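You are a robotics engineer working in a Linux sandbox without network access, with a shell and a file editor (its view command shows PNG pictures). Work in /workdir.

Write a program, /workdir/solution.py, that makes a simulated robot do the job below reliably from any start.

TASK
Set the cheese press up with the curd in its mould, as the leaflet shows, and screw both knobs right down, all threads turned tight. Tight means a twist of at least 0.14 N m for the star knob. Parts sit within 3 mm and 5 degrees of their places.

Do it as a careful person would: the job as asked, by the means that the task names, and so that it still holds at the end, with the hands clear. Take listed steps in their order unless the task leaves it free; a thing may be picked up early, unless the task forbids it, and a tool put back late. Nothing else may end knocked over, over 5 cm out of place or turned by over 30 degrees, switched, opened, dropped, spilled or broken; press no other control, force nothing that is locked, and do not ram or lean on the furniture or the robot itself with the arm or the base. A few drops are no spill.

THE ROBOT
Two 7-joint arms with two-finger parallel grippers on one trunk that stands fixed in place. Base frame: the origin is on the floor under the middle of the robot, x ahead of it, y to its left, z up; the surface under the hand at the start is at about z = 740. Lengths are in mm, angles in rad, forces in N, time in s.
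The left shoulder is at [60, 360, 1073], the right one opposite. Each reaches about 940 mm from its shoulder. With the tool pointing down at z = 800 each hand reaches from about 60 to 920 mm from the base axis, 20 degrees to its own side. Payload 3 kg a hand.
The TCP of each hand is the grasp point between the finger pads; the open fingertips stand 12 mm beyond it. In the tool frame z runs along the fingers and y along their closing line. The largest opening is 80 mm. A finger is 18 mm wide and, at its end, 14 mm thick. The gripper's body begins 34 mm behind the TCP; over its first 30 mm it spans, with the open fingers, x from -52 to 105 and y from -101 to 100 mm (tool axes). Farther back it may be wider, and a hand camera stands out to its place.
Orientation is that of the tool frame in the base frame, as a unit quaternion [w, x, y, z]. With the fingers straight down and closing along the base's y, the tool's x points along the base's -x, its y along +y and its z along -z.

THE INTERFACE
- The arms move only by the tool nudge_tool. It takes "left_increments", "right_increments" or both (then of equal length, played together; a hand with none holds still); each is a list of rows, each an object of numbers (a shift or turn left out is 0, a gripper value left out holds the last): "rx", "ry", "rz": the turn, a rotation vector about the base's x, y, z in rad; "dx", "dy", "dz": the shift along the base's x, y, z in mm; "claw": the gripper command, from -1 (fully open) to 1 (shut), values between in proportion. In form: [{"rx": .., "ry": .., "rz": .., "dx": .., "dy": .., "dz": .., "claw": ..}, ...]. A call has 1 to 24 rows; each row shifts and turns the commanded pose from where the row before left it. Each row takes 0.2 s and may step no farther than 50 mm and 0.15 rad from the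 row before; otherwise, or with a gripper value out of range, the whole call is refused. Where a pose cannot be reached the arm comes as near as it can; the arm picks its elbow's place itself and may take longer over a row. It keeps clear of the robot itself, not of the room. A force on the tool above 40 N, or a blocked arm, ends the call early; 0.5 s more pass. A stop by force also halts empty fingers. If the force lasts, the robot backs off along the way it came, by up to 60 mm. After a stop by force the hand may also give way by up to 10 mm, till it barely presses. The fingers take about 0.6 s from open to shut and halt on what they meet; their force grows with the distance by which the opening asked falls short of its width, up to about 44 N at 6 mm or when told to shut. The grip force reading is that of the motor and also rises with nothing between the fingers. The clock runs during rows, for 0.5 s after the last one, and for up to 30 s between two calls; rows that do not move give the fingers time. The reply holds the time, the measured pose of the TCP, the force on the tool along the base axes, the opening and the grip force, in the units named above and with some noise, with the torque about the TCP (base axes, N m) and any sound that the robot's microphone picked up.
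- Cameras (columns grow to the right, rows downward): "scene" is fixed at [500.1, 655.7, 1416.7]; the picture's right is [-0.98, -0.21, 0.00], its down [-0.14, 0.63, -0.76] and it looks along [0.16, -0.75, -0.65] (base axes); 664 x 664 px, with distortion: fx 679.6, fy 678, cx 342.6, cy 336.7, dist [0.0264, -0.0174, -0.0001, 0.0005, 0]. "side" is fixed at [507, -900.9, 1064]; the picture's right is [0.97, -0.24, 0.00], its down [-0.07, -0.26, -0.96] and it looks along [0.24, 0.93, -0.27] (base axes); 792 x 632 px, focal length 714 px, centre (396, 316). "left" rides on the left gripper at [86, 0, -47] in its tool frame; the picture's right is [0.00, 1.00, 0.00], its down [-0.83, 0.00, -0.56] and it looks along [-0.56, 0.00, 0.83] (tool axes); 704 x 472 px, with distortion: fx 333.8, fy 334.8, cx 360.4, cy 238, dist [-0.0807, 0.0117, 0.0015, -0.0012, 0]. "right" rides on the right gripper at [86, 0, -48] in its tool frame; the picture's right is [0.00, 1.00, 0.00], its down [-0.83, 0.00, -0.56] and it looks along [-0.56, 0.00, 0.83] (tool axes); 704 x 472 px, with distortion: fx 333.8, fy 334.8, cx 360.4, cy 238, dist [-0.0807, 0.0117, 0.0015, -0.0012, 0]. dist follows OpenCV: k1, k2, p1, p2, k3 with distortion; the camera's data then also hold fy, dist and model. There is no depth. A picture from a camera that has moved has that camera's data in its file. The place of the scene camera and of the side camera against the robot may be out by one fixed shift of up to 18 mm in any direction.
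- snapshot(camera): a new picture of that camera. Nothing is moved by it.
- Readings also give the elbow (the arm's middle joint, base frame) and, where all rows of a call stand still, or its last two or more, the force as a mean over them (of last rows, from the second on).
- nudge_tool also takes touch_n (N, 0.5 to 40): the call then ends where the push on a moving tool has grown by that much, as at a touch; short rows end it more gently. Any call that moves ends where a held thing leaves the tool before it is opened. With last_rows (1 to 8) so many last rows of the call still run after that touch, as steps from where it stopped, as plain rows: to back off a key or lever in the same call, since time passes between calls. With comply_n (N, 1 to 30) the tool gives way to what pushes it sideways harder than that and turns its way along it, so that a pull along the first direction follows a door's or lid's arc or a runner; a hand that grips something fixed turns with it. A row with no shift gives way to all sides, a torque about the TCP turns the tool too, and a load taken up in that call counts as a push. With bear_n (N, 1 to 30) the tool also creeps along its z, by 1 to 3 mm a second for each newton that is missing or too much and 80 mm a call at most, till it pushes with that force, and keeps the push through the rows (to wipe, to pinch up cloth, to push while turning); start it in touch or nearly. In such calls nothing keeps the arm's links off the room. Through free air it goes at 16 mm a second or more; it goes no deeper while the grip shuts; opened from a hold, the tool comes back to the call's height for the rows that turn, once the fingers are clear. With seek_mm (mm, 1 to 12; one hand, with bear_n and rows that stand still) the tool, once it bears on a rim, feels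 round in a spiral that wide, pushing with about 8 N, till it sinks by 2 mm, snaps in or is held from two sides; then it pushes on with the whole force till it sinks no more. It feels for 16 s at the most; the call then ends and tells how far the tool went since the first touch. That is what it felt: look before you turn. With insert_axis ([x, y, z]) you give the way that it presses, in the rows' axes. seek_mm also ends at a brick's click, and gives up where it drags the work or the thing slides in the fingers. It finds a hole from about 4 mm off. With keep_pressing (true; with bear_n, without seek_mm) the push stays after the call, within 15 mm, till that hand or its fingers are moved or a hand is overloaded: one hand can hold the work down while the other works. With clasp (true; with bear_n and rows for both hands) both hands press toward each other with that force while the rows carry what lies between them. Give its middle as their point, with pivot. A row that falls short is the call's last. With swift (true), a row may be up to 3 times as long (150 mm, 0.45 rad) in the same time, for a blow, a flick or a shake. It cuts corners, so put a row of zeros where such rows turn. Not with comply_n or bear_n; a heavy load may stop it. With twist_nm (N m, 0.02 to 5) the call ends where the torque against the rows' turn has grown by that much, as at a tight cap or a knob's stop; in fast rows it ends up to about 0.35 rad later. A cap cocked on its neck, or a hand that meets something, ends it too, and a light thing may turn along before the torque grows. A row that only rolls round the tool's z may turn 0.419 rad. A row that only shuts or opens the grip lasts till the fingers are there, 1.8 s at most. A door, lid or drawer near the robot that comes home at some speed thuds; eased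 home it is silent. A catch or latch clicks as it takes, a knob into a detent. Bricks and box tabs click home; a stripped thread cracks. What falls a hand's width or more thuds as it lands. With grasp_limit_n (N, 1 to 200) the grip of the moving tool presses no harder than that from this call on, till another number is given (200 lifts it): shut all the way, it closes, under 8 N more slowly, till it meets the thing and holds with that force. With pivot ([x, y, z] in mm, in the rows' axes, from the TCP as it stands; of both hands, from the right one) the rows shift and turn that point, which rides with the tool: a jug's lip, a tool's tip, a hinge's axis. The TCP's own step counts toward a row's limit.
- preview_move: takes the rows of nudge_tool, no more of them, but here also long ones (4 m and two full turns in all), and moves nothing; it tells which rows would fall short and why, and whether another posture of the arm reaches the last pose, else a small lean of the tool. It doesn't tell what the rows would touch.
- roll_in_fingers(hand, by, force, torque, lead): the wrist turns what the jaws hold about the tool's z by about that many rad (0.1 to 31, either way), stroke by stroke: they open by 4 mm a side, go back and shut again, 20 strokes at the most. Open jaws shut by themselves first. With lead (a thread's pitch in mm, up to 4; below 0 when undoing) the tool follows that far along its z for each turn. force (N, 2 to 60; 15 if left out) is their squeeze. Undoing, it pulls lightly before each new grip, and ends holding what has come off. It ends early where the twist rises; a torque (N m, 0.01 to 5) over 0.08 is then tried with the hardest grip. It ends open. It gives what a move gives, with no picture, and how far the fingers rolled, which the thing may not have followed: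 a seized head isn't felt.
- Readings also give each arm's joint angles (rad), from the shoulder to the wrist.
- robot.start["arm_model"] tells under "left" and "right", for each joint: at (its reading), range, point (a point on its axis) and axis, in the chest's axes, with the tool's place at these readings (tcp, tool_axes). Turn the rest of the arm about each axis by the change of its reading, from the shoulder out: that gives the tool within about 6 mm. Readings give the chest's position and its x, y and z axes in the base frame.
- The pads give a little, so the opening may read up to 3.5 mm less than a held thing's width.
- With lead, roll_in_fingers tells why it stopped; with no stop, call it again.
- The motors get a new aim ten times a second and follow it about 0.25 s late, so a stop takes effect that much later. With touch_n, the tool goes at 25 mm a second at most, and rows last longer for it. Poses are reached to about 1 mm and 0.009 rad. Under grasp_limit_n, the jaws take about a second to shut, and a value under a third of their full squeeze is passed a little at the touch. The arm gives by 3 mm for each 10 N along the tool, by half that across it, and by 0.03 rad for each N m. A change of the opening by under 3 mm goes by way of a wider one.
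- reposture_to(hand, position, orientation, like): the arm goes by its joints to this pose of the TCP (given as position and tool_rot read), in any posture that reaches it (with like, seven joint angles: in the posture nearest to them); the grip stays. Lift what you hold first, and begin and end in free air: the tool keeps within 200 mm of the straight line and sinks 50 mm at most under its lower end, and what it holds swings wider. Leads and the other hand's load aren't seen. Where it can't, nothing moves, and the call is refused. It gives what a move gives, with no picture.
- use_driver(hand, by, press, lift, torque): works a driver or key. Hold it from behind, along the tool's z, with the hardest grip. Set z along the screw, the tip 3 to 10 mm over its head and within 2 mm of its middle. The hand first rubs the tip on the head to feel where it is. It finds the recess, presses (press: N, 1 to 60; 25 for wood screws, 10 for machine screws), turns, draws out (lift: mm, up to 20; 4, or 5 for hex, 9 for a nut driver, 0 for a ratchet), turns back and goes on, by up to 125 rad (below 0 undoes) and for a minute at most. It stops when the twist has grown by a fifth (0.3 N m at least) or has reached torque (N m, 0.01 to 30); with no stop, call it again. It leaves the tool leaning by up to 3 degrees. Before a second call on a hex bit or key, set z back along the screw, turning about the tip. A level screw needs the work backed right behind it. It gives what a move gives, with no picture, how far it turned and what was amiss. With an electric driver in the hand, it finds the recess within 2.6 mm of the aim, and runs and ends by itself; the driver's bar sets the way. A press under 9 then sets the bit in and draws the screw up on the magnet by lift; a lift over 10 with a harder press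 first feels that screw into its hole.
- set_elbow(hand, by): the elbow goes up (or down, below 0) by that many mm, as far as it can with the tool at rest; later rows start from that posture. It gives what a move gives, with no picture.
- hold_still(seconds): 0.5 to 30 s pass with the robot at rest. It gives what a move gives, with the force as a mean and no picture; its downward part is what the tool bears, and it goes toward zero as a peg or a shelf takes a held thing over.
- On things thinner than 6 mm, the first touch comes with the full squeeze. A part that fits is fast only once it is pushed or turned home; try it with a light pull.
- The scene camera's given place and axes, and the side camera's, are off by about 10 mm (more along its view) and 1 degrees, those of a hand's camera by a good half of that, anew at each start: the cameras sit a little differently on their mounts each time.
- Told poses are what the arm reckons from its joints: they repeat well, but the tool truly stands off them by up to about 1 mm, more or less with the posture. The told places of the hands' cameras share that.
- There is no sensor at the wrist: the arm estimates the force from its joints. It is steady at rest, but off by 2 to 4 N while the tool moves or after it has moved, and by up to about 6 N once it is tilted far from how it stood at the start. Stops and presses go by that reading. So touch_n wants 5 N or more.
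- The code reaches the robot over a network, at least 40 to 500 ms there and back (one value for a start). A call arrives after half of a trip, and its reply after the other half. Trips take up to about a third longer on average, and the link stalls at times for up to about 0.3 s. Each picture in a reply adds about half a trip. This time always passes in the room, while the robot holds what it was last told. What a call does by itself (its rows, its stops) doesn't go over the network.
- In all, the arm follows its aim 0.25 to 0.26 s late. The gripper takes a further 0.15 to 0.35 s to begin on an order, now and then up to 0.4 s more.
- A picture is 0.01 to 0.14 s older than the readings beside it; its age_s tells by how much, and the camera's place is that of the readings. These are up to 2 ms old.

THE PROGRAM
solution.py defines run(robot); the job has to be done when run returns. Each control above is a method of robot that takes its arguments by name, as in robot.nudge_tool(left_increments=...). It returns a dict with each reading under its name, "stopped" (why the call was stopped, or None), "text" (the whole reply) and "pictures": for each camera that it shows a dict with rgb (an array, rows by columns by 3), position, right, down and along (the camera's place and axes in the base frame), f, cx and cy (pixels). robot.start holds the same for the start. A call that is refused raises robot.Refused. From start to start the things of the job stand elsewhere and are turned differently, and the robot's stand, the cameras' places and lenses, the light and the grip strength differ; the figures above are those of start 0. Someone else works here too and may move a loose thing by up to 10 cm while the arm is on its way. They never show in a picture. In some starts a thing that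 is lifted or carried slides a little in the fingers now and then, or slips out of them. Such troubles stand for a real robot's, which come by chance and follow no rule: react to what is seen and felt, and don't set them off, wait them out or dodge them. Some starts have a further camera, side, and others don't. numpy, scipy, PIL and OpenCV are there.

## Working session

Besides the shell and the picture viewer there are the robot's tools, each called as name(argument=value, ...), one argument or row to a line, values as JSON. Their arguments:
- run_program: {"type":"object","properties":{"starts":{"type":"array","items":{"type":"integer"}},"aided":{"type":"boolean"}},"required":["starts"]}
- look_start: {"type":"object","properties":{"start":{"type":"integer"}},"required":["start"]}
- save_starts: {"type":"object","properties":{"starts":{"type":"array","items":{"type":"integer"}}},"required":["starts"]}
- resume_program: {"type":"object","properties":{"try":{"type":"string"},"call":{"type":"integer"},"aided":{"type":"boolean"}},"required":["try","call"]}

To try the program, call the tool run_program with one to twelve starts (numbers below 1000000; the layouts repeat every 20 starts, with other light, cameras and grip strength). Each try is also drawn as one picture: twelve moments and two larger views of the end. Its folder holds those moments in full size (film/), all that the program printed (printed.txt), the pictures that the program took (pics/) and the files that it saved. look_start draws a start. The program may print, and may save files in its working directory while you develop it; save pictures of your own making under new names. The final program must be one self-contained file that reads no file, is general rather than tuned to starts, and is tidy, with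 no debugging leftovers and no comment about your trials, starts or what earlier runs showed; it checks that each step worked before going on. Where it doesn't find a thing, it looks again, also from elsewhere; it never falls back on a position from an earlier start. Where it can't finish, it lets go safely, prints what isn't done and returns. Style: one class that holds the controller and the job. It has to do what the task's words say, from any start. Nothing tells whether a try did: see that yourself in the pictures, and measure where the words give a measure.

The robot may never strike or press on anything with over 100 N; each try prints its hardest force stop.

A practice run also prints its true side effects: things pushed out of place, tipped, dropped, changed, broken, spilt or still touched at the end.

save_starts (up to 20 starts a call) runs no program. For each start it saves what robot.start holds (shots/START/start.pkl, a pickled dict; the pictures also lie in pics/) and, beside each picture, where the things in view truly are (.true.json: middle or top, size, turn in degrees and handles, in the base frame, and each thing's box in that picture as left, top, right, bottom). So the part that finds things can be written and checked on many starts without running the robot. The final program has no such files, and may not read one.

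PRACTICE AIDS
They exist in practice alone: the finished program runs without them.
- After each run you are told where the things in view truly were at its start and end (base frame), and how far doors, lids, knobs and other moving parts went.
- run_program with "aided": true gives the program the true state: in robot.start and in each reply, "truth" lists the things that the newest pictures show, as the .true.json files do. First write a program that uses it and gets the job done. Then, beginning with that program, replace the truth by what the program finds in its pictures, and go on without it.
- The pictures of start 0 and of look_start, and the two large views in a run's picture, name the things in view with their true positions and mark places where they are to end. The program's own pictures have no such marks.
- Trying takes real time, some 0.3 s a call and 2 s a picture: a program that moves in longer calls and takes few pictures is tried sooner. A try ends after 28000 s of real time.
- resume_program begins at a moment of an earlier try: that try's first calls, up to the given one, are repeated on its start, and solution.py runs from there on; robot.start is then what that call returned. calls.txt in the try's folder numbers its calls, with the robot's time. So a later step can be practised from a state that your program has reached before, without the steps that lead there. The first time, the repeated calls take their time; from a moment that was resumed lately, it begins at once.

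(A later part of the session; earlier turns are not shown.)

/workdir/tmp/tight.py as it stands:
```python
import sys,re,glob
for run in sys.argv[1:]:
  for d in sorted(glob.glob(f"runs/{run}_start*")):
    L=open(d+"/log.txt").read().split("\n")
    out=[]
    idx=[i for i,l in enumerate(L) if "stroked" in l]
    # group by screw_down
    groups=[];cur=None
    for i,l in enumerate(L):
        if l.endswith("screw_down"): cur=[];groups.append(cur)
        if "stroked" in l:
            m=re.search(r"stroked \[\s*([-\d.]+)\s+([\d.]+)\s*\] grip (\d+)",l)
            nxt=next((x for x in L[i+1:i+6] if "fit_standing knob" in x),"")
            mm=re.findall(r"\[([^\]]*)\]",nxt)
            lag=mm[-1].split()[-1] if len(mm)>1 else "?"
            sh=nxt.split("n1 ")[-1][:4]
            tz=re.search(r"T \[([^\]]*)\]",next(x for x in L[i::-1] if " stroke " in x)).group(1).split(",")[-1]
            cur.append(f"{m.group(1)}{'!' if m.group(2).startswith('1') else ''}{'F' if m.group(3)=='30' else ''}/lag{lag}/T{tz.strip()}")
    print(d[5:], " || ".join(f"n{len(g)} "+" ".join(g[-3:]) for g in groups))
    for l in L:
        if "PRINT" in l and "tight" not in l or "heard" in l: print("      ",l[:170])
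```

run_program(
  starts=[101,102,104,105,106,107,109,110,112,113,114,115],
)

```text
start 101: the program ran to its end; ended at 1462 s after 830 calls; force stops 0; side effects: none; picture: runs/022_start101/film.png
truly, at the start (base frame, mm): cheese press base middle [783.0, 14.0, 843.0], turned -179.0 degrees; whey tray middle [771.0, 318.0, 757.0], turned -45.0 degrees; cheese mould middle [815.0, 181.0, 780.0], turned -93.0 degrees; fresh curd middle [571.0, 251.0, 764.0], turned 115.0 degrees; cheese follower middle [578.0, -47.0, 754.0], turned 118.0 degrees; pusher block middle [689.0, -111.0, 757.0], turned 110.0 degrees; oak pressure bar middle [850.0, -315.0, 757.0], turned -90.0 degrees; red cross bar middle [785.0, -315.0, 754.0], turned -90.0 degrees; press spring middle [645.0, -22.0, 755.0], turned -15.0 degrees; brass collar middle [928.0, -303.0, 744.0], turned 11.0 degrees; press spring middle [716.0, -344.0, 763.0], turned 10.0 degrees; brass collar middle [669.0, -398.0, 752.0], turned -95.0 degrees; star knob middle [594.0, -146.0, 749.0], turned -174.0 degrees; star knob middle [576.0, -319.0, 749.0], turned -135.0 degrees; cheese mould board middle [753.0, 254.0, 744.0], turned -93.0 degrees
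truly, at the end (base frame, mm): cheese press base middle [713.0, 13.0, 843.0], turned 163.0 degrees; whey tray middle [716.0, 24.0, 773.0], turned 163.0 degrees; cheese mould middle [713.0, 13.0, 800.0], turned -140.0 degrees; fresh curd middle [713.0, 13.0, 792.0], turned 138.0 degrees; cheese follower middle [713.0, 12.0, 830.0], turned 111.0 degrees; pusher block middle [712.0, 13.0, 841.0], turned 114.0 degrees; oak pressure bar middle [713.0, 12.0, 868.0], turned 163.0 degrees; red cross bar middle [713.0, 13.0, 913.0], turned -17.0 degrees; press spring middle [789.0, -11.0, 892.0], turned 11.0 degrees; brass collar middle [789.0, -10.0, 923.0], turned 9.0 degrees; press spring middle [637.0, 36.0, 892.0], turned 54.0 degrees; brass collar middle [637.0, 36.0, 923.0], turned -81.0 degrees; star knob middle [790.0, -10.0, 939.0], turned -26.0 degrees; star knob middle [637.0, 37.0, 939.0], turned -57.0 degrees; orange t-shirt middle [670.0, 511.0, 751.0], its own corners (two of the hem, then the upper outer ends) [[790.0, 535.0, 753.0], [788.0, 470.0, 749.0], [702.0, 441.0, 749.0], [703.0, 584.0, 751.0]], the middle of its top edge [795.0, 514.0, 748.0], 27% lying open
Setback: the right arm was stopped: stopped in row 3 (right hand): the held thing left the tool; the commanded pose is now the measured one
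Setback: the knob is not where it was
The press is set up and both knobs are tight.

start 102: the program ran to its end; ended at 2334 s after 1158 calls; force stops 0; side effects: none; picture: runs/022_start102/film.png
truly, at the start (base frame, mm): cheese press base middle [761.0, 24.0, 843.0], turned 0.0 degrees; whey tray middle [868.0, 339.0, 757.0], turned 172.0 degrees; cheese mould middle [801.0, 182.0, 780.0], turned 150.0 degrees; fresh curd middle [683.0, 342.0, 772.0], turned -87.0 degrees; cheese follower middle [673.0, 183.0, 762.0], turned 14.0 degrees; pusher block middle [624.0, -162.0, 757.0], turned 148.0 degrees; oak pressure bar middle [947.0, -380.0, 749.0], turned -115.0 degrees; red cross bar middle [785.0, -315.0, 754.0], turned -90.0 degrees; press spring middle [816.0, -110.0, 755.0], turned 129.0 degrees; brass collar middle [605.0, -40.0, 744.0], turned -111.0 degrees; press spring middle [605.0, -81.0, 755.0], turned 8.0 degrees; brass collar middle [777.0, -140.0, 744.0], turned 169.0 degrees; star knob middle [565.0, -256.0, 749.0], turned 144.0 degrees; star knob middle [650.0, -396.0, 757.0], turned -27.0 degrees; press spring board middle [750.0, -315.0, 750.0], turned -90.0 degrees; cheese mould board middle [761.0, 264.0, 744.0], turned -87.0 degrees
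truly, at the end (base frame, mm): cheese press base middle [762.0, 24.0, 843.0], turned 0.0 degrees; whey tray middle [762.0, 13.0, 773.0], turned 1.0 degrees; cheese mould middle [762.0, 24.0, 800.0], turned 130.0 degrees; fresh curd middle [761.0, 24.0, 792.0], turned -117.0 degrees; cheese follower middle [761.0, 24.0, 830.0], turned -126.0 degrees; pusher block middle [762.0, 24.0, 841.0], turned 158.0 degrees; oak pressure bar middle [761.0, 23.0, 868.0], turned -180.0 degrees; red cross bar middle [761.0, 23.0, 913.0], turned 0.0 degrees; press spring middle [841.0, 24.0, 892.0], turned 72.0 degrees; brass collar middle [681.0, 23.0, 923.0], turned -112.0 degrees; press spring middle [681.0, 23.0, 892.0], turned 13.0 degrees; brass collar middle [842.0, 24.0, 923.0], turned 92.0 degrees; star knob middle [682.0, 23.0, 939.0], turned -180.0 degrees; star knob middle [842.0, 24.0, 939.0], turned -130.0 degrees; orange t-shirt middle [671.0, 511.0, 751.0], its own corners (two of the hem, then the upper outer ends) [[790.0, 535.0, 753.0], [788.0, 469.0, 749.0], [702.0, 441.0, 749.0], [703.0, 584.0, 751.0]], the middle of its top edge [796.0, 514.0, 748.0], 27% lying open
Setback: the follower is not where it was
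Setback: the right arm was stopped: stopped in row 1 (right hand): the held thing left the tool; the commanded pose is now the measured one
Setback: the spring is not where it was
Setback: the knob is not where it was
The press is set up and both knobs are tight.

start 104: the program ran to its end; ended at 2383 s after 1233 calls; force stops 0; side effects: none; picture: runs/022_start104/film.png
truly, at the start (base frame, mm): cheese press base middle [651.0, -69.0, 843.0], turned -10.0 degrees; whey tray middle [900.0, 317.0, 754.0], turned 148.0 degrees; cheese mould middle [837.0, 171.0, 780.0], turned 157.0 degrees; fresh curd middle [678.0, 348.0, 772.0], turned -94.0 degrees; cheese follower middle [639.0, 72.0, 754.0], turned -138.0 degrees; pusher block middle [877.0, -45.0, 757.0], turned -46.0 degrees; oak pressure bar middle [738.0, -497.0, 754.0], turned -102.0 degrees; red cross bar middle [566.0, -393.0, 746.0], turned -77.0 degrees; press spring middle [844.0, -402.0, 763.0], turned -107.0 degrees; brass collar middle [846.0, -251.0, 752.0], turned -76.0 degrees; press spring middle [668.0, -226.0, 763.0], turned -116.0 degrees; brass collar middle [592.0, -193.0, 744.0], turned -180.0 degrees; star knob middle [570.0, -255.0, 749.0], turned -176.0 degrees; star knob middle [781.0, -349.0, 757.0], turned 122.0 degrees; cheese mould board middle [747.0, 261.0, 744.0], turned -94.0 degrees; press spring board middle [750.0, -315.0, 750.0], turned -90.0 degrees
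truly, at the end (base frame, mm): cheese press base middle [651.0, -69.0, 843.0], turned -10.0 degrees; whey tray middle [775.0, 213.0, 789.0], turned 55.0 degrees; cheese mould middle [843.0, 165.0, 780.0], turned 155.0 degrees; fresh curd middle [678.0, 348.0, 772.0], turned -94.0 degrees; cheese follower middle [639.0, 72.0, 754.0], turned -138.0 degrees; pusher block middle [877.0, -45.0, 757.0], turned -46.0 degrees; oak pressure bar middle [738.0, -497.0, 754.0], turned -102.0 degrees; red cross bar middle [566.0, -393.0, 746.0], turned -77.0 degrees; press spring middle [844.0, -402.0, 763.0], turned -107.0 degrees; brass collar middle [846.0, -251.0, 752.0], turned -76.0 degrees; press spring middle [668.0, -226.0, 763.0], turned -116.0 degrees; brass collar middle [592.0, -193.0, 744.0], turned -180.0 degrees; star knob middle [570.0, -255.0, 749.0], turned -176.0 degrees; star knob middle [781.0, -349.0, 757.0], turned 122.0 degrees; orange t-shirt middle [671.0, 511.0, 751.0], its own corners (two of the hem, then the upper outer ends) [[790.0, 535.0, 753.0], [788.0, 469.0, 749.0], [702.0, 441.0, 749.0], [703.0, 584.0, 751.0]], the middle of its top edge [796.0, 514.0, 748.0], 27% lying open
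Setback: the left hand did not get through: stopped in row 10 (left hand): the held thing left the tool; the commanded pose is now the measured one
Setback: the tray is not where it was
Setback: the left arm was stopped: stopped in row 10 (left hand): the held thing left the tool; the commanded pose is now the measured one
Setback: the tray is not where it was
Setback: the tray is not where it was
Setback: the tray is not where it was
Setback: the tray is not where it was
Setback: the tray is not where it was
Setback: the tray is not where it was
Setback: the tray is not where it was
Setback: the tray is not where it was
Setback: the tray is not where it was
Setback: the tray is not where it was
Setback: the tray is not where it was
Setback: the tray is not where it was
Setback: the tray is not where it was
Setback: the tray is not where it was
Setback: the tray is not where it was
Setback: the tray is not where it was
Setback: the tray is not where it was
Setback: the tray is not where it was
Setback: the tray is not where it was
Setback: the tray is not where it was
Setback: the tray is not where it was
Setback: the tray is not where it was
Setback: the tray is not where it was
Not done: fit the tray, fit the mould, fit the curd, fit the follower, fit the pusher, fit the oak bar, fit the spring, fit the spring, fit the red bar, fit the collar, fit the collar, fit the knob, fit the knob, screw a knob down, screw a knob down

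start 105: the program ran to its end; ended at 1683 s after 803 calls; force stops 0; side effects: none; picture: runs/022_start105/film.png
truly, at the start (base frame, mm): cheese press base middle [695.0, -115.0, 843.0], turned 36.0 degrees; whey tray middle [812.0, 215.0, 757.0], turned 0.0 degrees; cheese mould middle [843.0, 92.0, 780.0], turned 26.0 degrees; fresh curd middle [660.0, 234.0, 772.0], turned -85.0 degrees; cheese follower middle [694.0, 87.0, 762.0], turned -82.0 degrees; pusher block middle [598.0, 151.0, 757.0], turned 159.0 degrees; oak pressure bar middle [851.0, -410.0, 757.0], turned -90.0 degrees; red cross bar middle [786.0, -411.0, 754.0], turned -90.0 degrees; press spring middle [678.0, -485.0, 763.0], turned -11.0 degrees; brass collar middle [746.0, -553.0, 744.0], turned 71.0 degrees; press spring middle [797.0, -561.0, 755.0], turned -87.0 degrees; brass collar middle [560.0, -515.0, 744.0], turned 157.0 degrees; star knob middle [734.0, -273.0, 749.0], turned -80.0 degrees; star knob middle [578.0, -406.0, 749.0], turned -83.0 degrees; press spring board middle [751.0, -411.0, 750.0], turned -90.0 degrees; cheese mould board middle [741.0, 159.0, 744.0], turned -85.0 degrees
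truly, at the end (base frame, mm): cheese press base middle [695.0, -114.0, 843.0], turned 36.0 degrees; whey tray middle [701.0, -124.0, 773.0], turned 36.0 degrees; cheese mould middle [694.0, -115.0, 800.0], turned -129.0 degrees; fresh curd middle [695.0, -115.0, 792.0], turned -39.0 degrees; cheese follower middle [693.0, -115.0, 830.0], turned 84.0 degrees; pusher block middle [693.0, -116.0, 841.0], turned 125.0 degrees; oak pressure bar middle [695.0, -115.0, 868.0], turned -144.0 degrees; red cross bar middle [695.0, -114.0, 913.0], turned 36.0 degrees; press spring middle [631.0, -161.0, 892.0], turned 55.0 degrees; brass collar middle [759.0, -68.0, 923.0], turned 177.0 degrees; press spring middle [760.0, -67.0, 892.0], turned 57.0 degrees; brass collar middle [630.0, -161.0, 923.0], turned -166.0 degrees; star knob middle [630.0, -161.0, 939.0], turned -15.0 degrees; star knob middle [760.0, -68.0, 939.0], turned -64.0 degrees; orange t-shirt middle [670.0, 411.0, 751.0], its own corners (two of the hem, then the upper outer ends) [[790.0, 435.0, 753.0], [788.0, 369.0, 749.0], [702.0, 341.0, 749.0], [703.0, 484.0, 751.0]], the middle of its top edge [796.0, 414.0, 748.0], 27% lying open; press spring board middle [753.0, -409.0, 750.0], turned -90.0 degrees
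Setback: the curd is not where it was
The press is set up and both knobs are tight.

start 106: the program ran to its end; ended at 1377 s after 811 calls; force stops 0; side effects: none; picture: runs/022_start106/film.png
truly, at the start (base frame, mm): cheese press base middle [765.0, -90.0, 843.0], turned -90.0 degrees; whey tray middle [837.0, 251.0, 757.0], turned 6.0 degrees; cheese mould middle [866.0, 96.0, 778.0], turned -102.0 degrees; fresh curd middle [682.0, 296.0, 772.0], turned -94.0 degrees; cheese follower middle [623.0, -5.0, 754.0], turned -76.0 degrees; pusher block middle [878.0, -136.0, 757.0], turned -143.0 degrees; oak pressure bar middle [917.0, -403.0, 755.0], turned -24.0 degrees; red cross bar middle [747.0, -447.0, 754.0], turned -87.0 degrees; press spring middle [831.0, -497.0, 755.0], turned 178.0 degrees; brass collar middle [591.0, -266.0, 744.0], turned -1.0 degrees; press spring middle [593.0, -346.0, 755.0], turned -176.0 degrees; brass collar middle [648.0, -580.0, 744.0], turned 52.0 degrees; star knob middle [650.0, -266.0, 757.0], turned 84.0 degrees; star knob middle [622.0, -495.0, 749.0], turned 13.0 degrees; cheese mould board middle [752.0, 210.0, 744.0], turned -94.0 degrees; press spring board middle [759.0, -342.0, 750.0], turned -91.0 degrees
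truly, at the end (base frame, mm): cheese press base middle [663.0, -94.0, 843.0], turned -147.0 degrees; whey tray middle [657.0, -85.0, 773.0], turned -148.0 degrees; cheese mould middle [663.0, -93.0, 800.0], turned 9.0 degrees; fresh curd middle [663.0, -93.0, 792.0], turned -160.0 degrees; cheese follower middle [662.0, -93.0, 830.0], turned -115.0 degrees; pusher block middle [663.0, -92.0, 841.0], turned -12.0 degrees; oak pressure bar middle [663.0, -95.0, 868.0], turned -148.0 degrees; red cross bar middle [662.0, -94.0, 913.0], turned 32.0 degrees; press spring middle [595.0, -137.0, 892.0], turned 59.0 degrees; brass collar middle [730.0, -51.0, 923.0], turned -11.0 degrees; press spring middle [730.0, -51.0, 892.0], turned -123.0 degrees; brass collar middle [595.0, -137.0, 923.0], turned 94.0 degrees; star knob middle [730.0, -51.0, 939.0], turned -47.0 degrees; star knob middle [595.0, -137.0, 939.0], turned -7.0 degrees; orange t-shirt middle [671.0, 461.0, 751.0], its own corners (two of the hem, then the upper outer ends) [[790.0, 485.0, 753.0], [788.0, 419.0, 749.0], [702.0, 391.0, 749.0], [703.0, 534.0, 751.0]], the middle of its top edge [796.0, 464.0, 748.0], 27% lying open; press spring board middle [759.0, -342.0, 750.0], turned -91.0 degrees
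The press is set up and both knobs are tight.

start 107: the program ran to its end; ended at 1610 s after 940 calls; force stops 0; side effects: none; picture: runs/022_start107/film.png
truly, at the start (base frame, mm): cheese press base middle [795.0, 54.0, 843.0], turned -82.0 degrees; whey tray middle [827.0, 395.0, 757.0], turned -103.0 degrees; cheese mould middle [748.0, 233.0, 780.0], turned 106.0 degrees; fresh curd middle [675.0, 427.0, 772.0], turned -90.0 degrees; cheese follower middle [578.0, 403.0, 754.0], turned -61.0 degrees; pusher block middle [584.0, 163.0, 757.0], turned -19.0 degrees; oak pressure bar middle [792.0, -160.0, 757.0], turned 3.0 degrees; red cross bar middle [763.0, -310.0, 754.0], turned -90.0 degrees; press spring middle [603.0, 78.0, 755.0], turned -75.0 degrees; brass collar middle [826.0, -347.0, 744.0], turned 85.0 degrees; press spring middle [673.0, -378.0, 755.0], turned 19.0 degrees; brass collar middle [681.0, -261.0, 752.0], turned 89.0 degrees; star knob middle [574.0, -161.0, 749.0], turned -74.0 degrees; star knob middle [563.0, -363.0, 749.0], turned -173.0 degrees; press spring board middle [750.0, -215.0, 750.0], turned -90.0 degrees; cheese mould board middle [750.0, 345.0, 744.0], turned -90.0 degrees
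truly, at the end (base frame, mm): cheese press base middle [794.0, 53.0, 843.0], turned -83.0 degrees; whey tray middle [783.0, 52.0, 773.0], turned -83.0 degrees; cheese mould middle [794.0, 54.0, 800.0], turned 113.0 degrees; fresh curd middle [793.0, 53.0, 792.0], turned -152.0 degrees; cheese follower middle [794.0, 54.0, 830.0], turned -43.0 degrees; pusher block middle [794.0, 54.0, 841.0], turned -82.0 degrees; oak pressure bar middle [794.0, 54.0, 868.0], turned -82.0 degrees; red cross bar middle [795.0, 53.0, 913.0], turned 97.0 degrees; press spring middle [804.0, -26.0, 892.0], turned -32.0 degrees; brass collar middle [784.0, 132.0, 923.0], turned -156.0 degrees; press spring middle [783.0, 132.0, 892.0], turned -134.0 degrees; brass collar middle [805.0, -26.0, 923.0], turned 86.0 degrees; star knob middle [784.0, 133.0, 939.0], turned -43.0 degrees; star knob middle [804.0, -26.0, 939.0], turned 32.0 degrees; orange t-shirt middle [671.0, 611.0, 751.0], its own corners (two of the hem, then the upper outer ends) [[790.0, 635.0, 753.0], [788.0, 569.0, 749.0], [702.0, 541.0, 749.0], [703.0, 684.0, 751.0]], the middle of its top edge [796.0, 614.0, 748.0], 27% lying open; cheese mould board middle [750.0, 345.0, 744.0], turned -90.0 degrees
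Setback: the left arm was stopped: stopped in row 11 (left hand): the held thing left the tool; the commanded pose is now the measured one
Setback: the spring is not where it was
Setback: the right arm was stopped: stopped in row 21 (right hand): the held thing left the tool; the commanded pose is now the measured one
Setback: the collar is not where it was
The press is set up and both knobs are tight.

start 109: the program ran to its end; ended at 1506 s after 799 calls; force stops 0; side effects: none; picture: runs/022_start109/film.png
truly, at the start (base frame, mm): cheese press base middle [696.0, -60.0, 843.0], turned -74.0 degrees; whey tray middle [888.0, 328.0, 755.0], turned -167.0 degrees; cheese mould middle [797.0, 188.0, 780.0], turned 121.0 degrees; fresh curd middle [675.0, 327.0, 772.0], turned -90.0 degrees; cheese follower middle [572.0, 134.0, 754.0], turned -84.0 degrees; pusher block middle [792.0, 103.0, 762.0], turned 115.0 degrees; oak pressure bar middle [831.0, -206.0, 757.0], turned 90.0 degrees; red cross bar middle [785.0, -315.0, 754.0], turned -90.0 degrees; press spring middle [882.0, -181.0, 755.0], turned 58.0 degrees; brass collar middle [819.0, -473.0, 744.0], turned -111.0 degrees; press spring middle [751.0, -324.0, 763.0], turned 77.0 degrees; brass collar middle [565.0, -293.0, 744.0], turned 24.0 degrees; star knob middle [634.0, -302.0, 757.0], turned -69.0 degrees; star knob middle [604.0, -375.0, 750.0], turned -120.0 degrees; cheese mould board middle [750.0, 245.0, 744.0], turned -90.0 degrees; press spring board middle [750.0, -315.0, 750.0], turned -90.0 degrees
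truly, at the end (base frame, mm): cheese press base middle [695.0, -61.0, 843.0], turned -74.0 degrees; whey tray middle [685.0, -64.0, 773.0], turned -74.0 degrees; cheese mould middle [695.0, -61.0, 800.0], turned 86.0 degrees; fresh curd middle [695.0, -60.0, 792.0], turned -125.0 degrees; cheese follower middle [694.0, -61.0, 830.0], turned -99.0 degrees; pusher block middle [695.0, -61.0, 841.0], turned -79.0 degrees; oak pressure bar middle [695.0, -61.0, 868.0], turned -74.0 degrees; red cross bar middle [696.0, -61.0, 913.0], turned -74.0 degrees; press spring middle [674.0, 15.0, 892.0], turned 133.0 degrees; brass collar middle [717.0, -138.0, 923.0], turned 145.0 degrees; press spring middle [718.0, -138.0, 892.0], turned 132.0 degrees; brass collar middle [673.0, 15.0, 923.0], turned 50.0 degrees; star knob middle [673.0, 16.0, 939.0], turned -54.0 degrees; star knob middle [717.0, -138.0, 939.0], turned -135.0 degrees; orange t-shirt middle [671.0, 511.0, 751.0], its own corners (two of the hem, then the upper outer ends) [[790.0, 535.0, 753.0], [788.0, 469.0, 749.0], [702.0, 441.0, 749.0], [703.0, 584.0, 751.0]], the middle of its top edge [796.0, 514.0, 748.0], 27% lying open
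The press is set up and both knobs are tight.

start 110: the program ran to its end; ended at 1455 s after 780 calls; force stops 0; side effects: none; picture: runs/022_start110/film.png
truly, at the start (base frame, mm): cheese press base middle [778.0, 22.0, 843.0], turned 89.0 degrees; whey tray middle [887.0, 378.0, 756.0], turned -159.0 degrees; cheese mould middle [855.0, 223.0, 780.0], turned -30.0 degrees; fresh curd middle [578.0, 306.0, 764.0], turned 149.0 degrees; cheese follower middle [588.0, 87.0, 754.0], turned -158.0 degrees; pusher block middle [584.0, 166.0, 757.0], turned 16.0 degrees; oak pressure bar middle [592.0, -207.0, 753.0], turned 98.0 degrees; red cross bar middle [675.0, -428.0, 746.0], turned -24.0 degrees; press spring middle [690.0, -172.0, 763.0], turned -9.0 degrees; brass collar middle [710.0, -249.0, 752.0], turned 30.0 degrees; press spring middle [778.0, -173.0, 763.0], turned 100.0 degrees; brass collar middle [612.0, -66.0, 744.0], turned 19.0 degrees; star knob middle [660.0, -225.0, 757.0], turned -90.0 degrees; star knob middle [793.0, -278.0, 757.0], turned 100.0 degrees; press spring board middle [750.0, -265.0, 750.0], turned -90.0 degrees; cheese mould board middle [752.0, 299.0, 744.0], turned -89.0 degrees
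truly, at the end (base frame, mm): cheese press base middle [778.0, 22.0, 843.0], turned 90.0 degrees; whey tray middle [790.0, 23.0, 773.0], turned 90.0 degrees; cheese mould middle [780.0, 23.0, 800.0], turned -79.0 degrees; fresh curd middle [778.0, 23.0, 792.0], turned 159.0 degrees; cheese follower middle [780.0, 22.0, 830.0], turned -178.0 degrees; pusher block middle [780.0, 22.0, 841.0], turned -64.0 degrees; oak pressure bar middle [779.0, 22.0, 868.0], turned 90.0 degrees; red cross bar middle [778.0, 21.0, 913.0], turned -90.0 degrees; press spring middle [778.0, 102.0, 892.0], turned 71.0 degrees; brass collar middle [779.0, 102.0, 923.0], turned -130.0 degrees; press spring middle [779.0, -58.0, 892.0], turned -140.0 degrees; brass collar middle [779.0, -58.0, 923.0], turned 179.0 degrees; star knob middle [778.0, -58.0, 939.0], turned 110.0 degrees; star knob middle [779.0, 102.0, 939.0], turned 60.0 degrees; orange t-shirt middle [670.0, 561.0, 751.0], its own corners (two of the hem, then the upper outer ends) [[790.0, 585.0, 753.0], [788.0, 520.0, 749.0], [702.0, 491.0, 749.0], [703.0, 634.0, 751.0]], the middle of its top edge [795.0, 564.0, 748.0], 27% lying open
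The press is set up and both knobs are tight.

start 112: the program ran to its end; ended at 1484 s after 907 calls; force stops 0; side effects: none; picture: runs/022_start112/film.png
truly, at the start (base frame, mm): cheese press base middle [753.0, -43.0, 843.0], turned 3.0 degrees; whey tray middle [857.0, 284.0, 757.0], turned -126.0 degrees; cheese mould middle [751.0, 144.0, 780.0], turned -75.0 degrees; fresh curd middle [687.0, 319.0, 772.0], turned -93.0 degrees; cheese follower middle [569.0, 329.0, 754.0], turned 165.0 degrees; pusher block middle [579.0, -118.0, 757.0], turned 30.0 degrees; oak pressure bar middle [911.0, -353.0, 755.0], turned -161.0 degrees; red cross bar middle [785.0, -315.0, 754.0], turned -90.0 degrees; press spring middle [563.0, 52.0, 755.0], turned -84.0 degrees; brass collar middle [703.0, -475.0, 744.0], turned -62.0 degrees; press spring middle [549.0, -190.0, 755.0], turned -135.0 degrees; brass collar middle [801.0, -455.0, 744.0], turned -175.0 degrees; star knob middle [679.0, -207.0, 757.0], turned 175.0 degrees; star knob middle [673.0, -263.0, 757.0], turned 168.0 degrees; cheese mould board middle [757.0, 233.0, 744.0], turned -93.0 degrees; press spring board middle [750.0, -315.0, 750.0], turned -90.0 degrees
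truly, at the end (base frame, mm): cheese press base middle [756.0, -41.0, 843.0], turned 1.0 degrees; whey tray middle [756.0, -52.0, 773.0], turned 2.0 degrees; cheese mould middle [756.0, -42.0, 800.0], turned 86.0 degrees; fresh curd middle [755.0, -43.0, 792.0], turned 56.0 degrees; cheese follower middle [756.0, -42.0, 830.0], turned -143.0 degrees; pusher block middle [756.0, -41.0, 841.0], turned 46.0 degrees; oak pressure bar middle [756.0, -41.0, 868.0], turned -179.0 degrees; red cross bar middle [756.0, -41.0, 913.0], turned -179.0 degrees; press spring middle [676.0, -43.0, 892.0], turned -113.0 degrees; brass collar middle [836.0, -39.0, 923.0], turned 140.0 degrees; press spring middle [836.0, -39.0, 892.0], turned 36.0 degrees; brass collar middle [675.0, -43.0, 923.0], turned -73.0 degrees; star knob middle [676.0, -43.0, 939.0], turned 111.0 degrees; star knob middle [836.0, -39.0, 939.0], turned -19.0 degrees; orange t-shirt middle [670.0, 511.0, 751.0], its own corners (two of the hem, then the upper outer ends) [[790.0, 535.0, 753.0], [788.0, 470.0, 749.0], [702.0, 441.0, 749.0], [703.0, 584.0, 751.0]], the middle of its top edge [795.0, 514.0, 748.0], 27% lying open
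The press is set up and both knobs are tight.

start 113: the program ran to its end; ended at 1539 s after 888 calls; force stops 0; side effects: none; picture: runs/022_start113/film.png
truly, at the start (base frame, mm): cheese press base middle [755.0, 1.0, 843.0], turned -177.0 degrees; whey tray middle [808.0, 417.0, 757.0], turned -93.0 degrees; cheese mould middle [766.0, 244.0, 780.0], turned -166.0 degrees; fresh curd middle [686.0, 450.0, 772.0], turned -93.0 degrees; cheese follower middle [606.0, 358.0, 758.0], turned -41.0 degrees; pusher block middle [632.0, 159.0, 757.0], turned 57.0 degrees; oak pressure bar middle [913.0, -203.0, 755.0], turned -4.0 degrees; red cross bar middle [576.0, 24.0, 746.0], turned 114.0 degrees; press spring middle [796.0, -355.0, 755.0], turned 137.0 degrees; brass collar middle [570.0, -181.0, 744.0], turned -145.0 degrees; press spring middle [809.0, 101.0, 755.0], turned 172.0 degrees; brass collar middle [665.0, -224.0, 752.0], turned -91.0 degrees; star knob middle [720.0, -287.0, 757.0], turned -85.0 degrees; star knob middle [582.0, -311.0, 749.0], turned 155.0 degrees; press spring board middle [750.0, -215.0, 750.0], turned -90.0 degrees; cheese mould board middle [757.0, 364.0, 744.0], turned -93.0 degrees
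truly, at the end (base frame, mm): cheese press base middle [756.0, 2.0, 843.0], turned -176.0 degrees; whey tray middle [755.0, 13.0, 773.0], turned -177.0 degrees; cheese mould middle [756.0, 2.0, 800.0], turned -132.0 degrees; fresh curd middle [756.0, 2.0, 792.0], turned 51.0 degrees; cheese follower middle [756.0, 2.0, 830.0], turned 157.0 degrees; pusher block middle [757.0, 2.0, 841.0], turned -130.0 degrees; oak pressure bar middle [756.0, 3.0, 868.0], turned 4.0 degrees; red cross bar middle [755.0, 1.0, 913.0], turned -176.0 degrees; press spring middle [676.0, -3.0, 892.0], turned -166.0 degrees; brass collar middle [676.0, -3.0, 923.0], turned -122.0 degrees; press spring middle [835.0, 7.0, 892.0], turned -114.0 degrees; brass collar middle [836.0, 7.0, 923.0], turned 102.0 degrees; star knob middle [836.0, 7.0, 939.0], turned 53.0 degrees; star knob middle [676.0, -3.0, 939.0], turned -177.0 degrees; orange t-shirt middle [670.0, 611.0, 751.0], its own corners (two of the hem, then the upper outer ends) [[790.0, 635.0, 753.0], [788.0, 570.0, 749.0], [702.0, 541.0, 749.0], [703.0, 684.0, 751.0]], the middle of its top edge [795.0, 614.0, 748.0], 27% lying open; cheese mould board middle [757.0, 364.0, 744.0], turned -93.0 degrees
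Setback: the follower is not where it was
The press is set up and both knobs are tight.

start 114: the program ran to its end; ended at 1931 s after 1165 calls; force stops 0; side effects: none; picture: runs/022_start114/film.png
truly, at the start (base frame, mm): cheese press base middle [767.0, 158.0, 843.0], turned -93.0 degrees; whey tray middle [835.0, 508.0, 757.0], turned 87.0 degrees; cheese mould middle [809.0, 339.0, 780.0], turned -68.0 degrees; fresh curd middle [649.0, 522.0, 772.0], turned -85.0 degrees; cheese follower middle [584.0, 234.0, 754.0], turned -33.0 degrees; pusher block middle [615.0, 142.0, 757.0], turned 122.0 degrees; oak pressure bar middle [887.0, -175.0, 756.0], turned 81.0 degrees; red cross bar middle [563.0, 8.0, 746.0], turned -74.0 degrees; press spring middle [819.0, -118.0, 763.0], turned 167.0 degrees; brass collar middle [877.0, 59.0, 744.0], turned -143.0 degrees; press spring middle [656.0, -29.0, 763.0], turned 19.0 degrees; brass collar middle [665.0, -274.0, 744.0], turned 125.0 degrees; star knob middle [622.0, -130.0, 757.0], turned 2.0 degrees; star knob middle [794.0, -190.0, 757.0], turned -158.0 degrees; press spring board middle [750.0, -115.0, 750.0], turned -90.0 degrees; cheese mould board middle [730.0, 447.0, 744.0], turned -85.0 degrees
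truly, at the end (base frame, mm): cheese press base middle [752.0, 220.0, 843.0], turned 167.0 degrees; whey tray middle [755.0, 231.0, 773.0], turned 166.0 degrees; cheese mould middle [752.0, 220.0, 800.0], turned -51.0 degrees; fresh curd middle [751.0, 220.0, 792.0], turned -136.0 degrees; cheese follower middle [752.0, 220.0, 830.0], turned -4.0 degrees; pusher block middle [751.0, 219.0, 841.0], turned 159.0 degrees; oak pressure bar middle [752.0, 220.0, 868.0], turned 167.0 degrees; red cross bar middle [753.0, 220.0, 913.0], turned -13.0 degrees; press spring middle [674.0, 238.0, 892.0], turned -57.0 degrees; brass collar middle [830.0, 202.0, 923.0], turned -76.0 degrees; press spring middle [830.0, 202.0, 892.0], turned -82.0 degrees; brass collar middle [675.0, 238.0, 923.0], turned -29.0 degrees; star knob middle [830.0, 202.0, 939.0], turned 147.0 degrees; star knob middle [674.0, 238.0, 939.0], turned -53.0 degrees; orange t-shirt middle [671.0, 711.0, 751.0], its own corners (two of the hem, then the upper outer ends) [[790.0, 735.0, 753.0], [788.0, 669.0, 749.0], [702.0, 641.0, 749.0], [703.0, 784.0, 751.0]], the middle of its top edge [796.0, 714.0, 748.0], 27% lying open; cheese mould board middle [730.0, 447.0, 744.0], turned -85.0 degrees
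Setback: the curd is not where it was
Setback: the right arm was stopped: stopped in row 3 (right hand): the held thing left the tool; the commanded pose is now the measured one
Setback: the oak bar is not where it was
Setback: the right arm was stopped: stopped in row 18 (right hand): the held thing left the tool; the commanded pose is now the measured one
Setback: the spring is not where it was
Setback: the knob does not go in
The press is set up and both knobs are tight.

start 115: the program ran to its end; ended at 1622 s after 897 calls; force stops 0; side effects: none; picture: runs/022_start115/film.png
truly, at the start (base frame, mm): cheese press base middle [686.0, 75.0, 843.0], turned 7.0 degrees; whey tray middle [800.0, 386.0, 757.0], turned -92.0 degrees; cheese mould middle [839.0, 233.0, 780.0], turned 126.0 degrees; fresh curd middle [677.0, 417.0, 772.0], turned -92.0 degrees; cheese follower middle [598.0, 226.0, 758.0], turned 26.0 degrees; pusher block middle [599.0, 464.0, 757.0], turned 113.0 degrees; oak pressure bar middle [688.0, -420.0, 749.0], turned 21.0 degrees; red cross bar middle [845.0, -222.0, 754.0], turned -174.0 degrees; press spring middle [783.0, -112.0, 763.0], turned -5.0 degrees; brass collar middle [585.0, -117.0, 744.0], turned -155.0 degrees; press spring middle [873.0, 33.0, 755.0], turned 57.0 degrees; brass collar middle [819.0, -107.0, 752.0], turned -5.0 degrees; star knob middle [695.0, -74.0, 749.0], turned -146.0 degrees; star knob middle [610.0, -240.0, 750.0], turned -22.0 degrees; cheese mould board middle [750.0, 333.0, 744.0], turned -92.0 degrees; press spring board middle [750.0, -215.0, 750.0], turned -90.0 degrees
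truly, at the end (base frame, mm): cheese press base middle [638.0, -11.0, 843.0], turned -9.0 degrees; whey tray middle [636.0, -21.0, 773.0], turned -9.0 degrees; cheese mould middle [638.0, -10.0, 800.0], turned -92.0 degrees; fresh curd middle [638.0, -11.0, 792.0], turned -149.0 degrees; cheese follower middle [638.0, -10.0, 830.0], turned 66.0 degrees; pusher block middle [637.0, -11.0, 841.0], turned 64.0 degrees; oak pressure bar middle [638.0, -12.0, 868.0], turned -9.0 degrees; red cross bar middle [638.0, -11.0, 913.0], turned -8.0 degrees; press spring middle [559.0, 2.0, 892.0], turned -94.0 degrees; brass collar middle [559.0, 1.0, 923.0], turned 166.0 degrees; press spring middle [717.0, -23.0, 892.0], turned 180.0 degrees; brass collar middle [717.0, -23.0, 923.0], turned 18.0 degrees; star knob middle [559.0, 1.0, 939.0], turned -179.0 degrees; star knob middle [717.0, -23.0, 939.0], turned -58.0 degrees; orange t-shirt middle [671.0, 611.0, 751.0], its own corners (two of the hem, then the upper outer ends) [[790.0, 635.0, 753.0], [788.0, 569.0, 749.0], [702.0, 541.0, 749.0], [703.0, 684.0, 751.0]], the middle of its top edge [796.0, 614.0, 748.0], 27% lying open; cheese mould board middle [750.0, 333.0, 744.0], turned -92.0 degrees
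Setback: the fingers missed the collar
Setback: the collar is not where it was
The press is set up and both knobs are tight.
```

```bash
cd /workdir; python3 tmp/tight.py 022 | grep -v "PRINT Setback: the tray is not" | cut -c1-190; grep -v "fit_standing\|stroke" runs/022_start104/log.txt | sed -n 18,110p | cut -c1-220
```

```text
022_start101 n20 2.08/lag0.7/T-0.06 2.11/lag-24.5/T0.0 0.38F/lag19.7/T0.49 || n24 2.09/lag-0.2/T-0.09 2.09/lag3.5/T0.22 0.39F/lag22.1/T0.36
       [603] PRINT Setback: the right arm was stopped: stopped in row 3 (right hand): the held thing left the tool; the commanded pose is now the measured one
       [605] PRINT Setback: the knob is not where it was
022_start102 n20 1.82!/lag-0./T-0.12 0.4F/lag7.7/T0.19 0.39F/lag22.4/T0.37 || n38 1.02/lag0.7/T-0.19 1.06/lag10.2/T0.05 0.39F/lag21./T0.3
       [145] PRINT Setback: the follower is not where it was
       [353] PRINT Setback: the right arm was stopped: stopped in row 1 (right hand): the held thing left the tool; the commanded pose is now the measured one
       [355] PRINT Setback: the spring is not where it was
       [837] PRINT Setback: the knob is not where it was
022_start104 
       [59] PRINT Setback: the left hand did not get through: stopped in row 10 (left hand): the held thing left the tool; the commanded pose is now the measured one
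       [103] PRINT Setback: the left arm was stopped: stopped in row 10 (left hand): the held thing left the tool; the commanded pose is now the measured one
       [1233] PRINT Not done: fit the tray, fit the mould, fit the curd, fit the follower, fit the pusher, fit the oak bar, fit the spring, fit the spring, fit the red bar, fit 
022_start105 n22 2.09/lag0.3/T0.04 2.04!/lag0.3/T-0.05 0.39F/lag14.3/T0.32 || n20 2.11/lag0.1/T0.11 1.21!/lag16./T-0.04 0.39F/lag22.1/T0.58
       [146] PRINT Setback: the curd is not where it was
022_start106 n20 2.1/lag-0.1/T-0.33 2.07!/lag21.8/T-0.22 0.39F/lag22.1/T0.18 || n19 2.09/lag-0./T-0.21 2.09/lag11.6/T-0.1 0.4F/lag13.4/T-0.2
022_start107 n21 2.09/lag-0.1/T0.02 2.09/lag14.5/T-0.01 0.39F/lag16.1/T0.55 || n23 0.38F/lag5.6/T0.43 0.41F/lag-9.3/T0.23 0.4F/lag9.5/T0.08
       [286]   ! nudge_tool stopped in row 11 (left hand): the held thing left the tool; the commanded pose is now the measured one ['heard: thud'] [692.1, 98.5, 951.1] F [0.0, 
       [286] PRINT Setback: the left arm was stopped: stopped in row 11 (left hand): the held thing left the tool; the commanded pose is now the measured one
       [288] PRINT Setback: the spring is not where it was
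       [467] PRINT Setback: the right arm was stopped: stopped in row 21 (right hand): the held thing left the tool; the commanded pose is now the measured one
       [469] PRINT Setback: the collar is not where it was
022_start109 n21 2.09/lag-0./T0.13 1.8!/lag0.1/T0.03 0.4F/lag12.8/T0.07 || n21 0.39F/lag1.3/T0.41 0.27!/lag15.6/T0.05 0.39F/lag22.2/T0.39
022_start110 n20 2.1/lag2.5/T0.08 0.08!/lag8.3/T-0.06 0.39F/lag14.9/T0.32 || n21 2.1/lag0.1/T0.06 2.07!/lag0.5/T-0.04 0.4F/lag10.5/T0.35
022_start112 n23 2.1/lag-0.3/T0.1 1.06!/lag2.5/T-0.09 0.38F/lag13.2/T0.57 || n39 1.06/lag-0.1/T-0.04 0.96!/lag15.3/T-0.03 0.39F/lag12.7/T0.22
022_start113 n38 1.05/lag-0.2/T-0.3 1.04/lag15.1/T-0.05 0.39F/lag20.4/T0.24 || n19 2.09/lag-0.5/T-0.08 2.09/lag11.6/T-0.06 0.4F/lag14.9/T0.1
       [146] PRINT Setback: the follower is not where it was
022_start114 n28 2.1/lag-0.5/T0.24 0.83!/lag0.3/T0.09 0.39F/lag17.2/T0.66 || n30 2.1/lag-0.3/T-0.01 1.26!/lag5.9/T0.07 0.39F/lag16.1/T0.69
       [185] PRINT Setback: the curd is not where it was
       [375] PRINT Setback: the right arm was stopped: stopped in row 3 (right hand): the held thing left the tool; the commanded pose is now the measured one
       [377] PRINT Setback: the oak bar is not where it was
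       [510] PRINT Setback: the right arm was stopped: stopped in row 18 (right hand): the held thing left the tool; the commanded pose is now the measured one
       [512] PRINT Setback: the spring is not where it was
       [949] PRINT Setback: the knob does not go in
022_start115 n24 2.02/lag0.1/T0.07 0.65!/lag0./T0.03 0.4F/lag11.4/T0.28 || n22 2.09/lag-0.1/T0.11 1.88!/lag0.2/T-0.01 0.4F/lag12.6/T0.13
       [457] PRINT Setback: the fingers missed the collar
       [465] PRINT Setback: the collar is not where it was
[37]     settle knob n8 [ 570.1 -255.7  739. ] h-25.4 t0.3 0.67 0.36
[37]     sure base [651.4 -69.4 740.3] h-10.3 t0.1 0.73 0.73 True
[37]     base [650.9 -69.2 740.7] h-10.3 t0.0 0.73 0.73
[37]     square board [747.  260.9 738.7] h-4.0 t0.2 0.73 0.57
[37]     peg board [ 749.9 -315.6  739.2] h-90.1 t0.1 0.72 0.66
[37]     leaflet [919.1 -33.5 743.8] h0.0 t57.5 0.72 0.56
[37]     tray [893.1 307.6 746.4] h148.1 t6.7 0.74 0.59
[37]     mould [836.8 170.4 747.4] h-0.0 t0.1 0.72 0.73
[37]     curd [678.  348.  747.6] h-0.0 t0.1 0.66 0.55
[37]     follower [639.2  71.6 740.3] h0.0 t0.1 0.77 0.66
[37]     pusher [877.8 -45.1 739.8] h0.0 t0.3 0.73 0.27
[37]     oak bar [ 738.2 -496.5  744.8] h78.4 t2.7 0.72 0.39
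[37]     spring [ 844.1 -402.7  747.6] h0.0 t0.3 0.75 0.46
[37]     spring [ 668.1 -226.5  747.6] h0.0 t0.0 0.70 0.45
[37]     red bar [ 566.2 -393.1  740.6] h-76.6 t0.3 0.68 0.27
[37]     collar [ 591.8 -193.1  739.8] h0.0 t0.1 0.71 0.26
[37]     collar [ 846.2 -251.6  747.5] h0.0 t0.1 0.67 0.29
[37]     knob [ 781.1 -349.8  747.6] h-28.6 t0.1 0.72 0.41
[37]     knob [ 569.9 -255.6  739.6] h-25.7 t0.4 0.67 0.36
[37]     left [-9.22 -1.7   7.41][ 0.4 -0.3 -0.4]
[37]     right [-0.1  -0.35 -4.32][ 0.1 -0.1 -0.4]
[37] == ('tray', 0) held=False t=51.2 cpu=39
[37]     plan_move tray left cost 10.5 lean 30 open 17 spot [790.  320.  747.7] h60.0 t0.0
[46]     settle tray n1 [892.6 307.8 746. ] h147.8 t6.8 0.86 0.75
[49]     settle tray n2 [892.7 307.6 745.9] h147.8 t6.8 0.82 0.74
[51]     shut w 3.1 g 34.2
[54]     fit_held tray 0.72 [ 1.43 -1.06  2.73][ 2.4  0.7 -1.8]
[54] == ('tray', 0) held=True t=107.5 cpu=43
[55]   put_aside
[58]   short left [ 1.93 -1.55  0.66][ 0.  -0.2 -0.3] goal [833.27 344.85 857.54] stretch [653.8] roll [1.55] q [0.056, 0.906, -0.157, 1.309, 0.812, 0.885, 1.501]
[59]   ! nudge_tool stopped in row 10 (left hand): the held thing left the tool; the commanded pose is now the measured one [] [832.9, 344.6, 795.1] F [1.2, 1.1, -0.2] w 0.0
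[59] PRINT Setback: the left hand did not get through: stopped in row 10 (left hand): the held thing left the tool; the commanded pose is now the measured one
[59] == ('tray', 0) held=True t=125.7 cpu=44
[60]     let go [ 67.6 407.1  36.6] h70.6 t0.4 F [1.7, 0.6, 1.4]
[61] PRINT Setback: the tray is not where it was
[61] == ('tray', 0) held=False t=128.1 cpu=44
[61]   search tray
[78]     settle tray n4 [791.5 317.9 748.1] h58.5 t0.1 0.82 0.72
[78]     settle tray n4 [598.  -35.4 762.1] h-30.5 t0.1 0.10 0.60
[78]     settle tray n4 [708.8 -54.7 761.7] h9.1 t0.2 0.10 0.58
[78]     sure tray [791.5 317.9 748.1] h58.5 t0.1 0.82 0.72 True
[78]     sure tray [598.  -35.4 762.1] h-30.5 t0.1 0.10 0.60 False
[78]     detect_anyhow tray n4 [791.5 317.9 748.1] h58.5 t0.1 0.82 0.72; [598.  -35.4 762.1] h-30.5 t0.1 0.10 0.60
[86]     settle tray n2 [791.3 318.1 748.6] h58.4 t0.6 0.72 0.72
[86]     settle tray n2 [791.3 318.1 748.6] h58.4 t0.6 0.72 0.72
[86]     settle tray n2 [895.9  52.1 739.6] h43.3 t2.5 0.59 0.86
[86]     sure tray [791.3 318.1 748.6] h58.4 t0.6 0.72 0.72 True
[86]     sure tray [895.9  52.1 739.6] h43.3 t2.5 0.59 0.86 True
[86]     detect_anyhow tray n2 [791.3 318.1 748.6] h58.4 t0.6 0.72 0.72; [895.9  52.1 739.6] h43.3 t2.5 0.59 0.86
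[86]     confirm tray [791.3 318.1 748.6] h58.4 t0.6 0.72 0.72
[86]     sure tray [791.3 318.1 748.6] h58.4 t0.6 0.72 0.72 True
[86] == ('tray', 0) held=False t=168.5 cpu=53
[86]     plan_move tray left cost 2.2 lean 10 open 17 spot None
[92]     settle tray n1 [791.5 318.7 748.1] h58.5 t0.0 0.84 0.70
[95]     settle tray n2 [791.3 318.8 748. ] h58.4 t0.1 0.79 0.70
[97]     shut w 2.7 g 33.8
[100]     fit_held tray 0.70 [ 0.05  0.77 -0.23][-0.2  0.1 -0.2]
[100] == ('tray', 0) held=True t=190.8 cpu=56
[101]   insert
[103]   ! nudge_tool stopped in row 10 (left hand): the held thing left the tool; the commanded pose is now the measured one [] [736.8, 187.0, 912.7] F [1.6, 2.2, 1.8] w 0.0
[103] PRINT Setback: the left arm was stopped: stopped in row 10 (left hand): the held thing left the tool; the commanded pose is now the measured one
[103] == ('tray', 0) held=True t=197.2 cpu=56
[104]     let go [ 70.7 230.9 153.9] h39.8 t0.6 F [0.6, 0.5, 0.1]
[105] PRINT Setback: the tray is not where it was
[105] == ('tray', 0) held=False t=199.7 cpu=56
[105]   search tray
[122]     settle tray n4 [771.9 213.9 764. ] h57.9 t20.6 0.45 0.64
[122]     settle tray n4 [777.1 210.3 749.8] h58.3 t0.5 0.31 0.68
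[122]     settle tray n4 [777.1 210.3 749.8] h58.3 t0.5 0.31 0.68
[122]     settle tray n4 [759.8 215.3 747.2] h-32.2 t0.2 0.20 0.48
[122]     settle tray n4 [905.4 128.6 745.2] h-141.9 t5.6 0.27 0.52
[122]     settle tray n4 [595.2 -33.8 762.1] h-16.3 t0.1 0.14 0.56
[122]     settle tray n4 [588.2 -72.9 761.9] h136.2 t0.1 0.15 0.59
[122]     settle tray n4 [593.6 -42.2 761.4] h-30.4 t0.1 0.12 0.59
[122]     sure tray [771.9 213.9 764. ] h57.9 t20.6 0.45 0.64 True
[122]     sure tray [905.4 128.6 745.2] h-141.9 t5.6 0.27 0.52 False
[122]     detect_anyhow tray n4 [771.9 213.9 764. ] h57.9 t20.6 0.45 0.64; [905.4 128.6 745.2] h-141.9 t5.6 0.27 0.52
[141]     settle tray n8 [774.4 216.  764. ] h58.1 t0.3 0.35 0.68
[141]     settle tray n8 [777.7 210.  749. ] h58.1 t0.7 0.29 0.63
[141]     settle tray n8 [777.7 210.  749. ] h58.1 t0.7 0.29 0.63
[141]     sure tray [774.4 216.  764. ] h58.1 t0.3 0.35 0.68 False
[141]     detect_anyhow tray n8 [774.4 216.  764. ] h58.1 t0.3 0.35 0.68
[152]     settle tray n2 [772.  216.9 747.2] h68.7 t0.6 0.23 0.78
[152]     settle tray n2 [777.2 213.1 748.6] h51.9 t0.3 0.23 0.82
[152]     settle tray n2 [769.2 217.3 750.2] h36.2 t0.8 0.25 0.72
[152]     settle tray n2 [776.4 221.3 747.9] h60.9 t0.2 0.19 0.80
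[152]     settle tray n2 [800.9 212.8 747.5] h-92.2 t0.3 0.18 0.81
[152]     settle tray n2 [784.4 192.9 763.4] h75.1 t0.3 0.17 0.76
[152]     settle tray n2 [792.9 207.7 746.7] h85.6 t0.4 0.15 0.81
[152]     settle tray n2 [809.  229.9 747.9] h33.8 t0.1 0.17 0.72
[152]     settle tray n2 [801.1 212.7 747.5] h87.4 t0.4 0.18 0.80
[152]     sure tray [769.2 217.3 750.2] h36.2 t0.8 0.25 0.72 False
[152]     sure tray [800.9 212.8 747.5] h-92.2 t0.3 0.18 0.81 False
```

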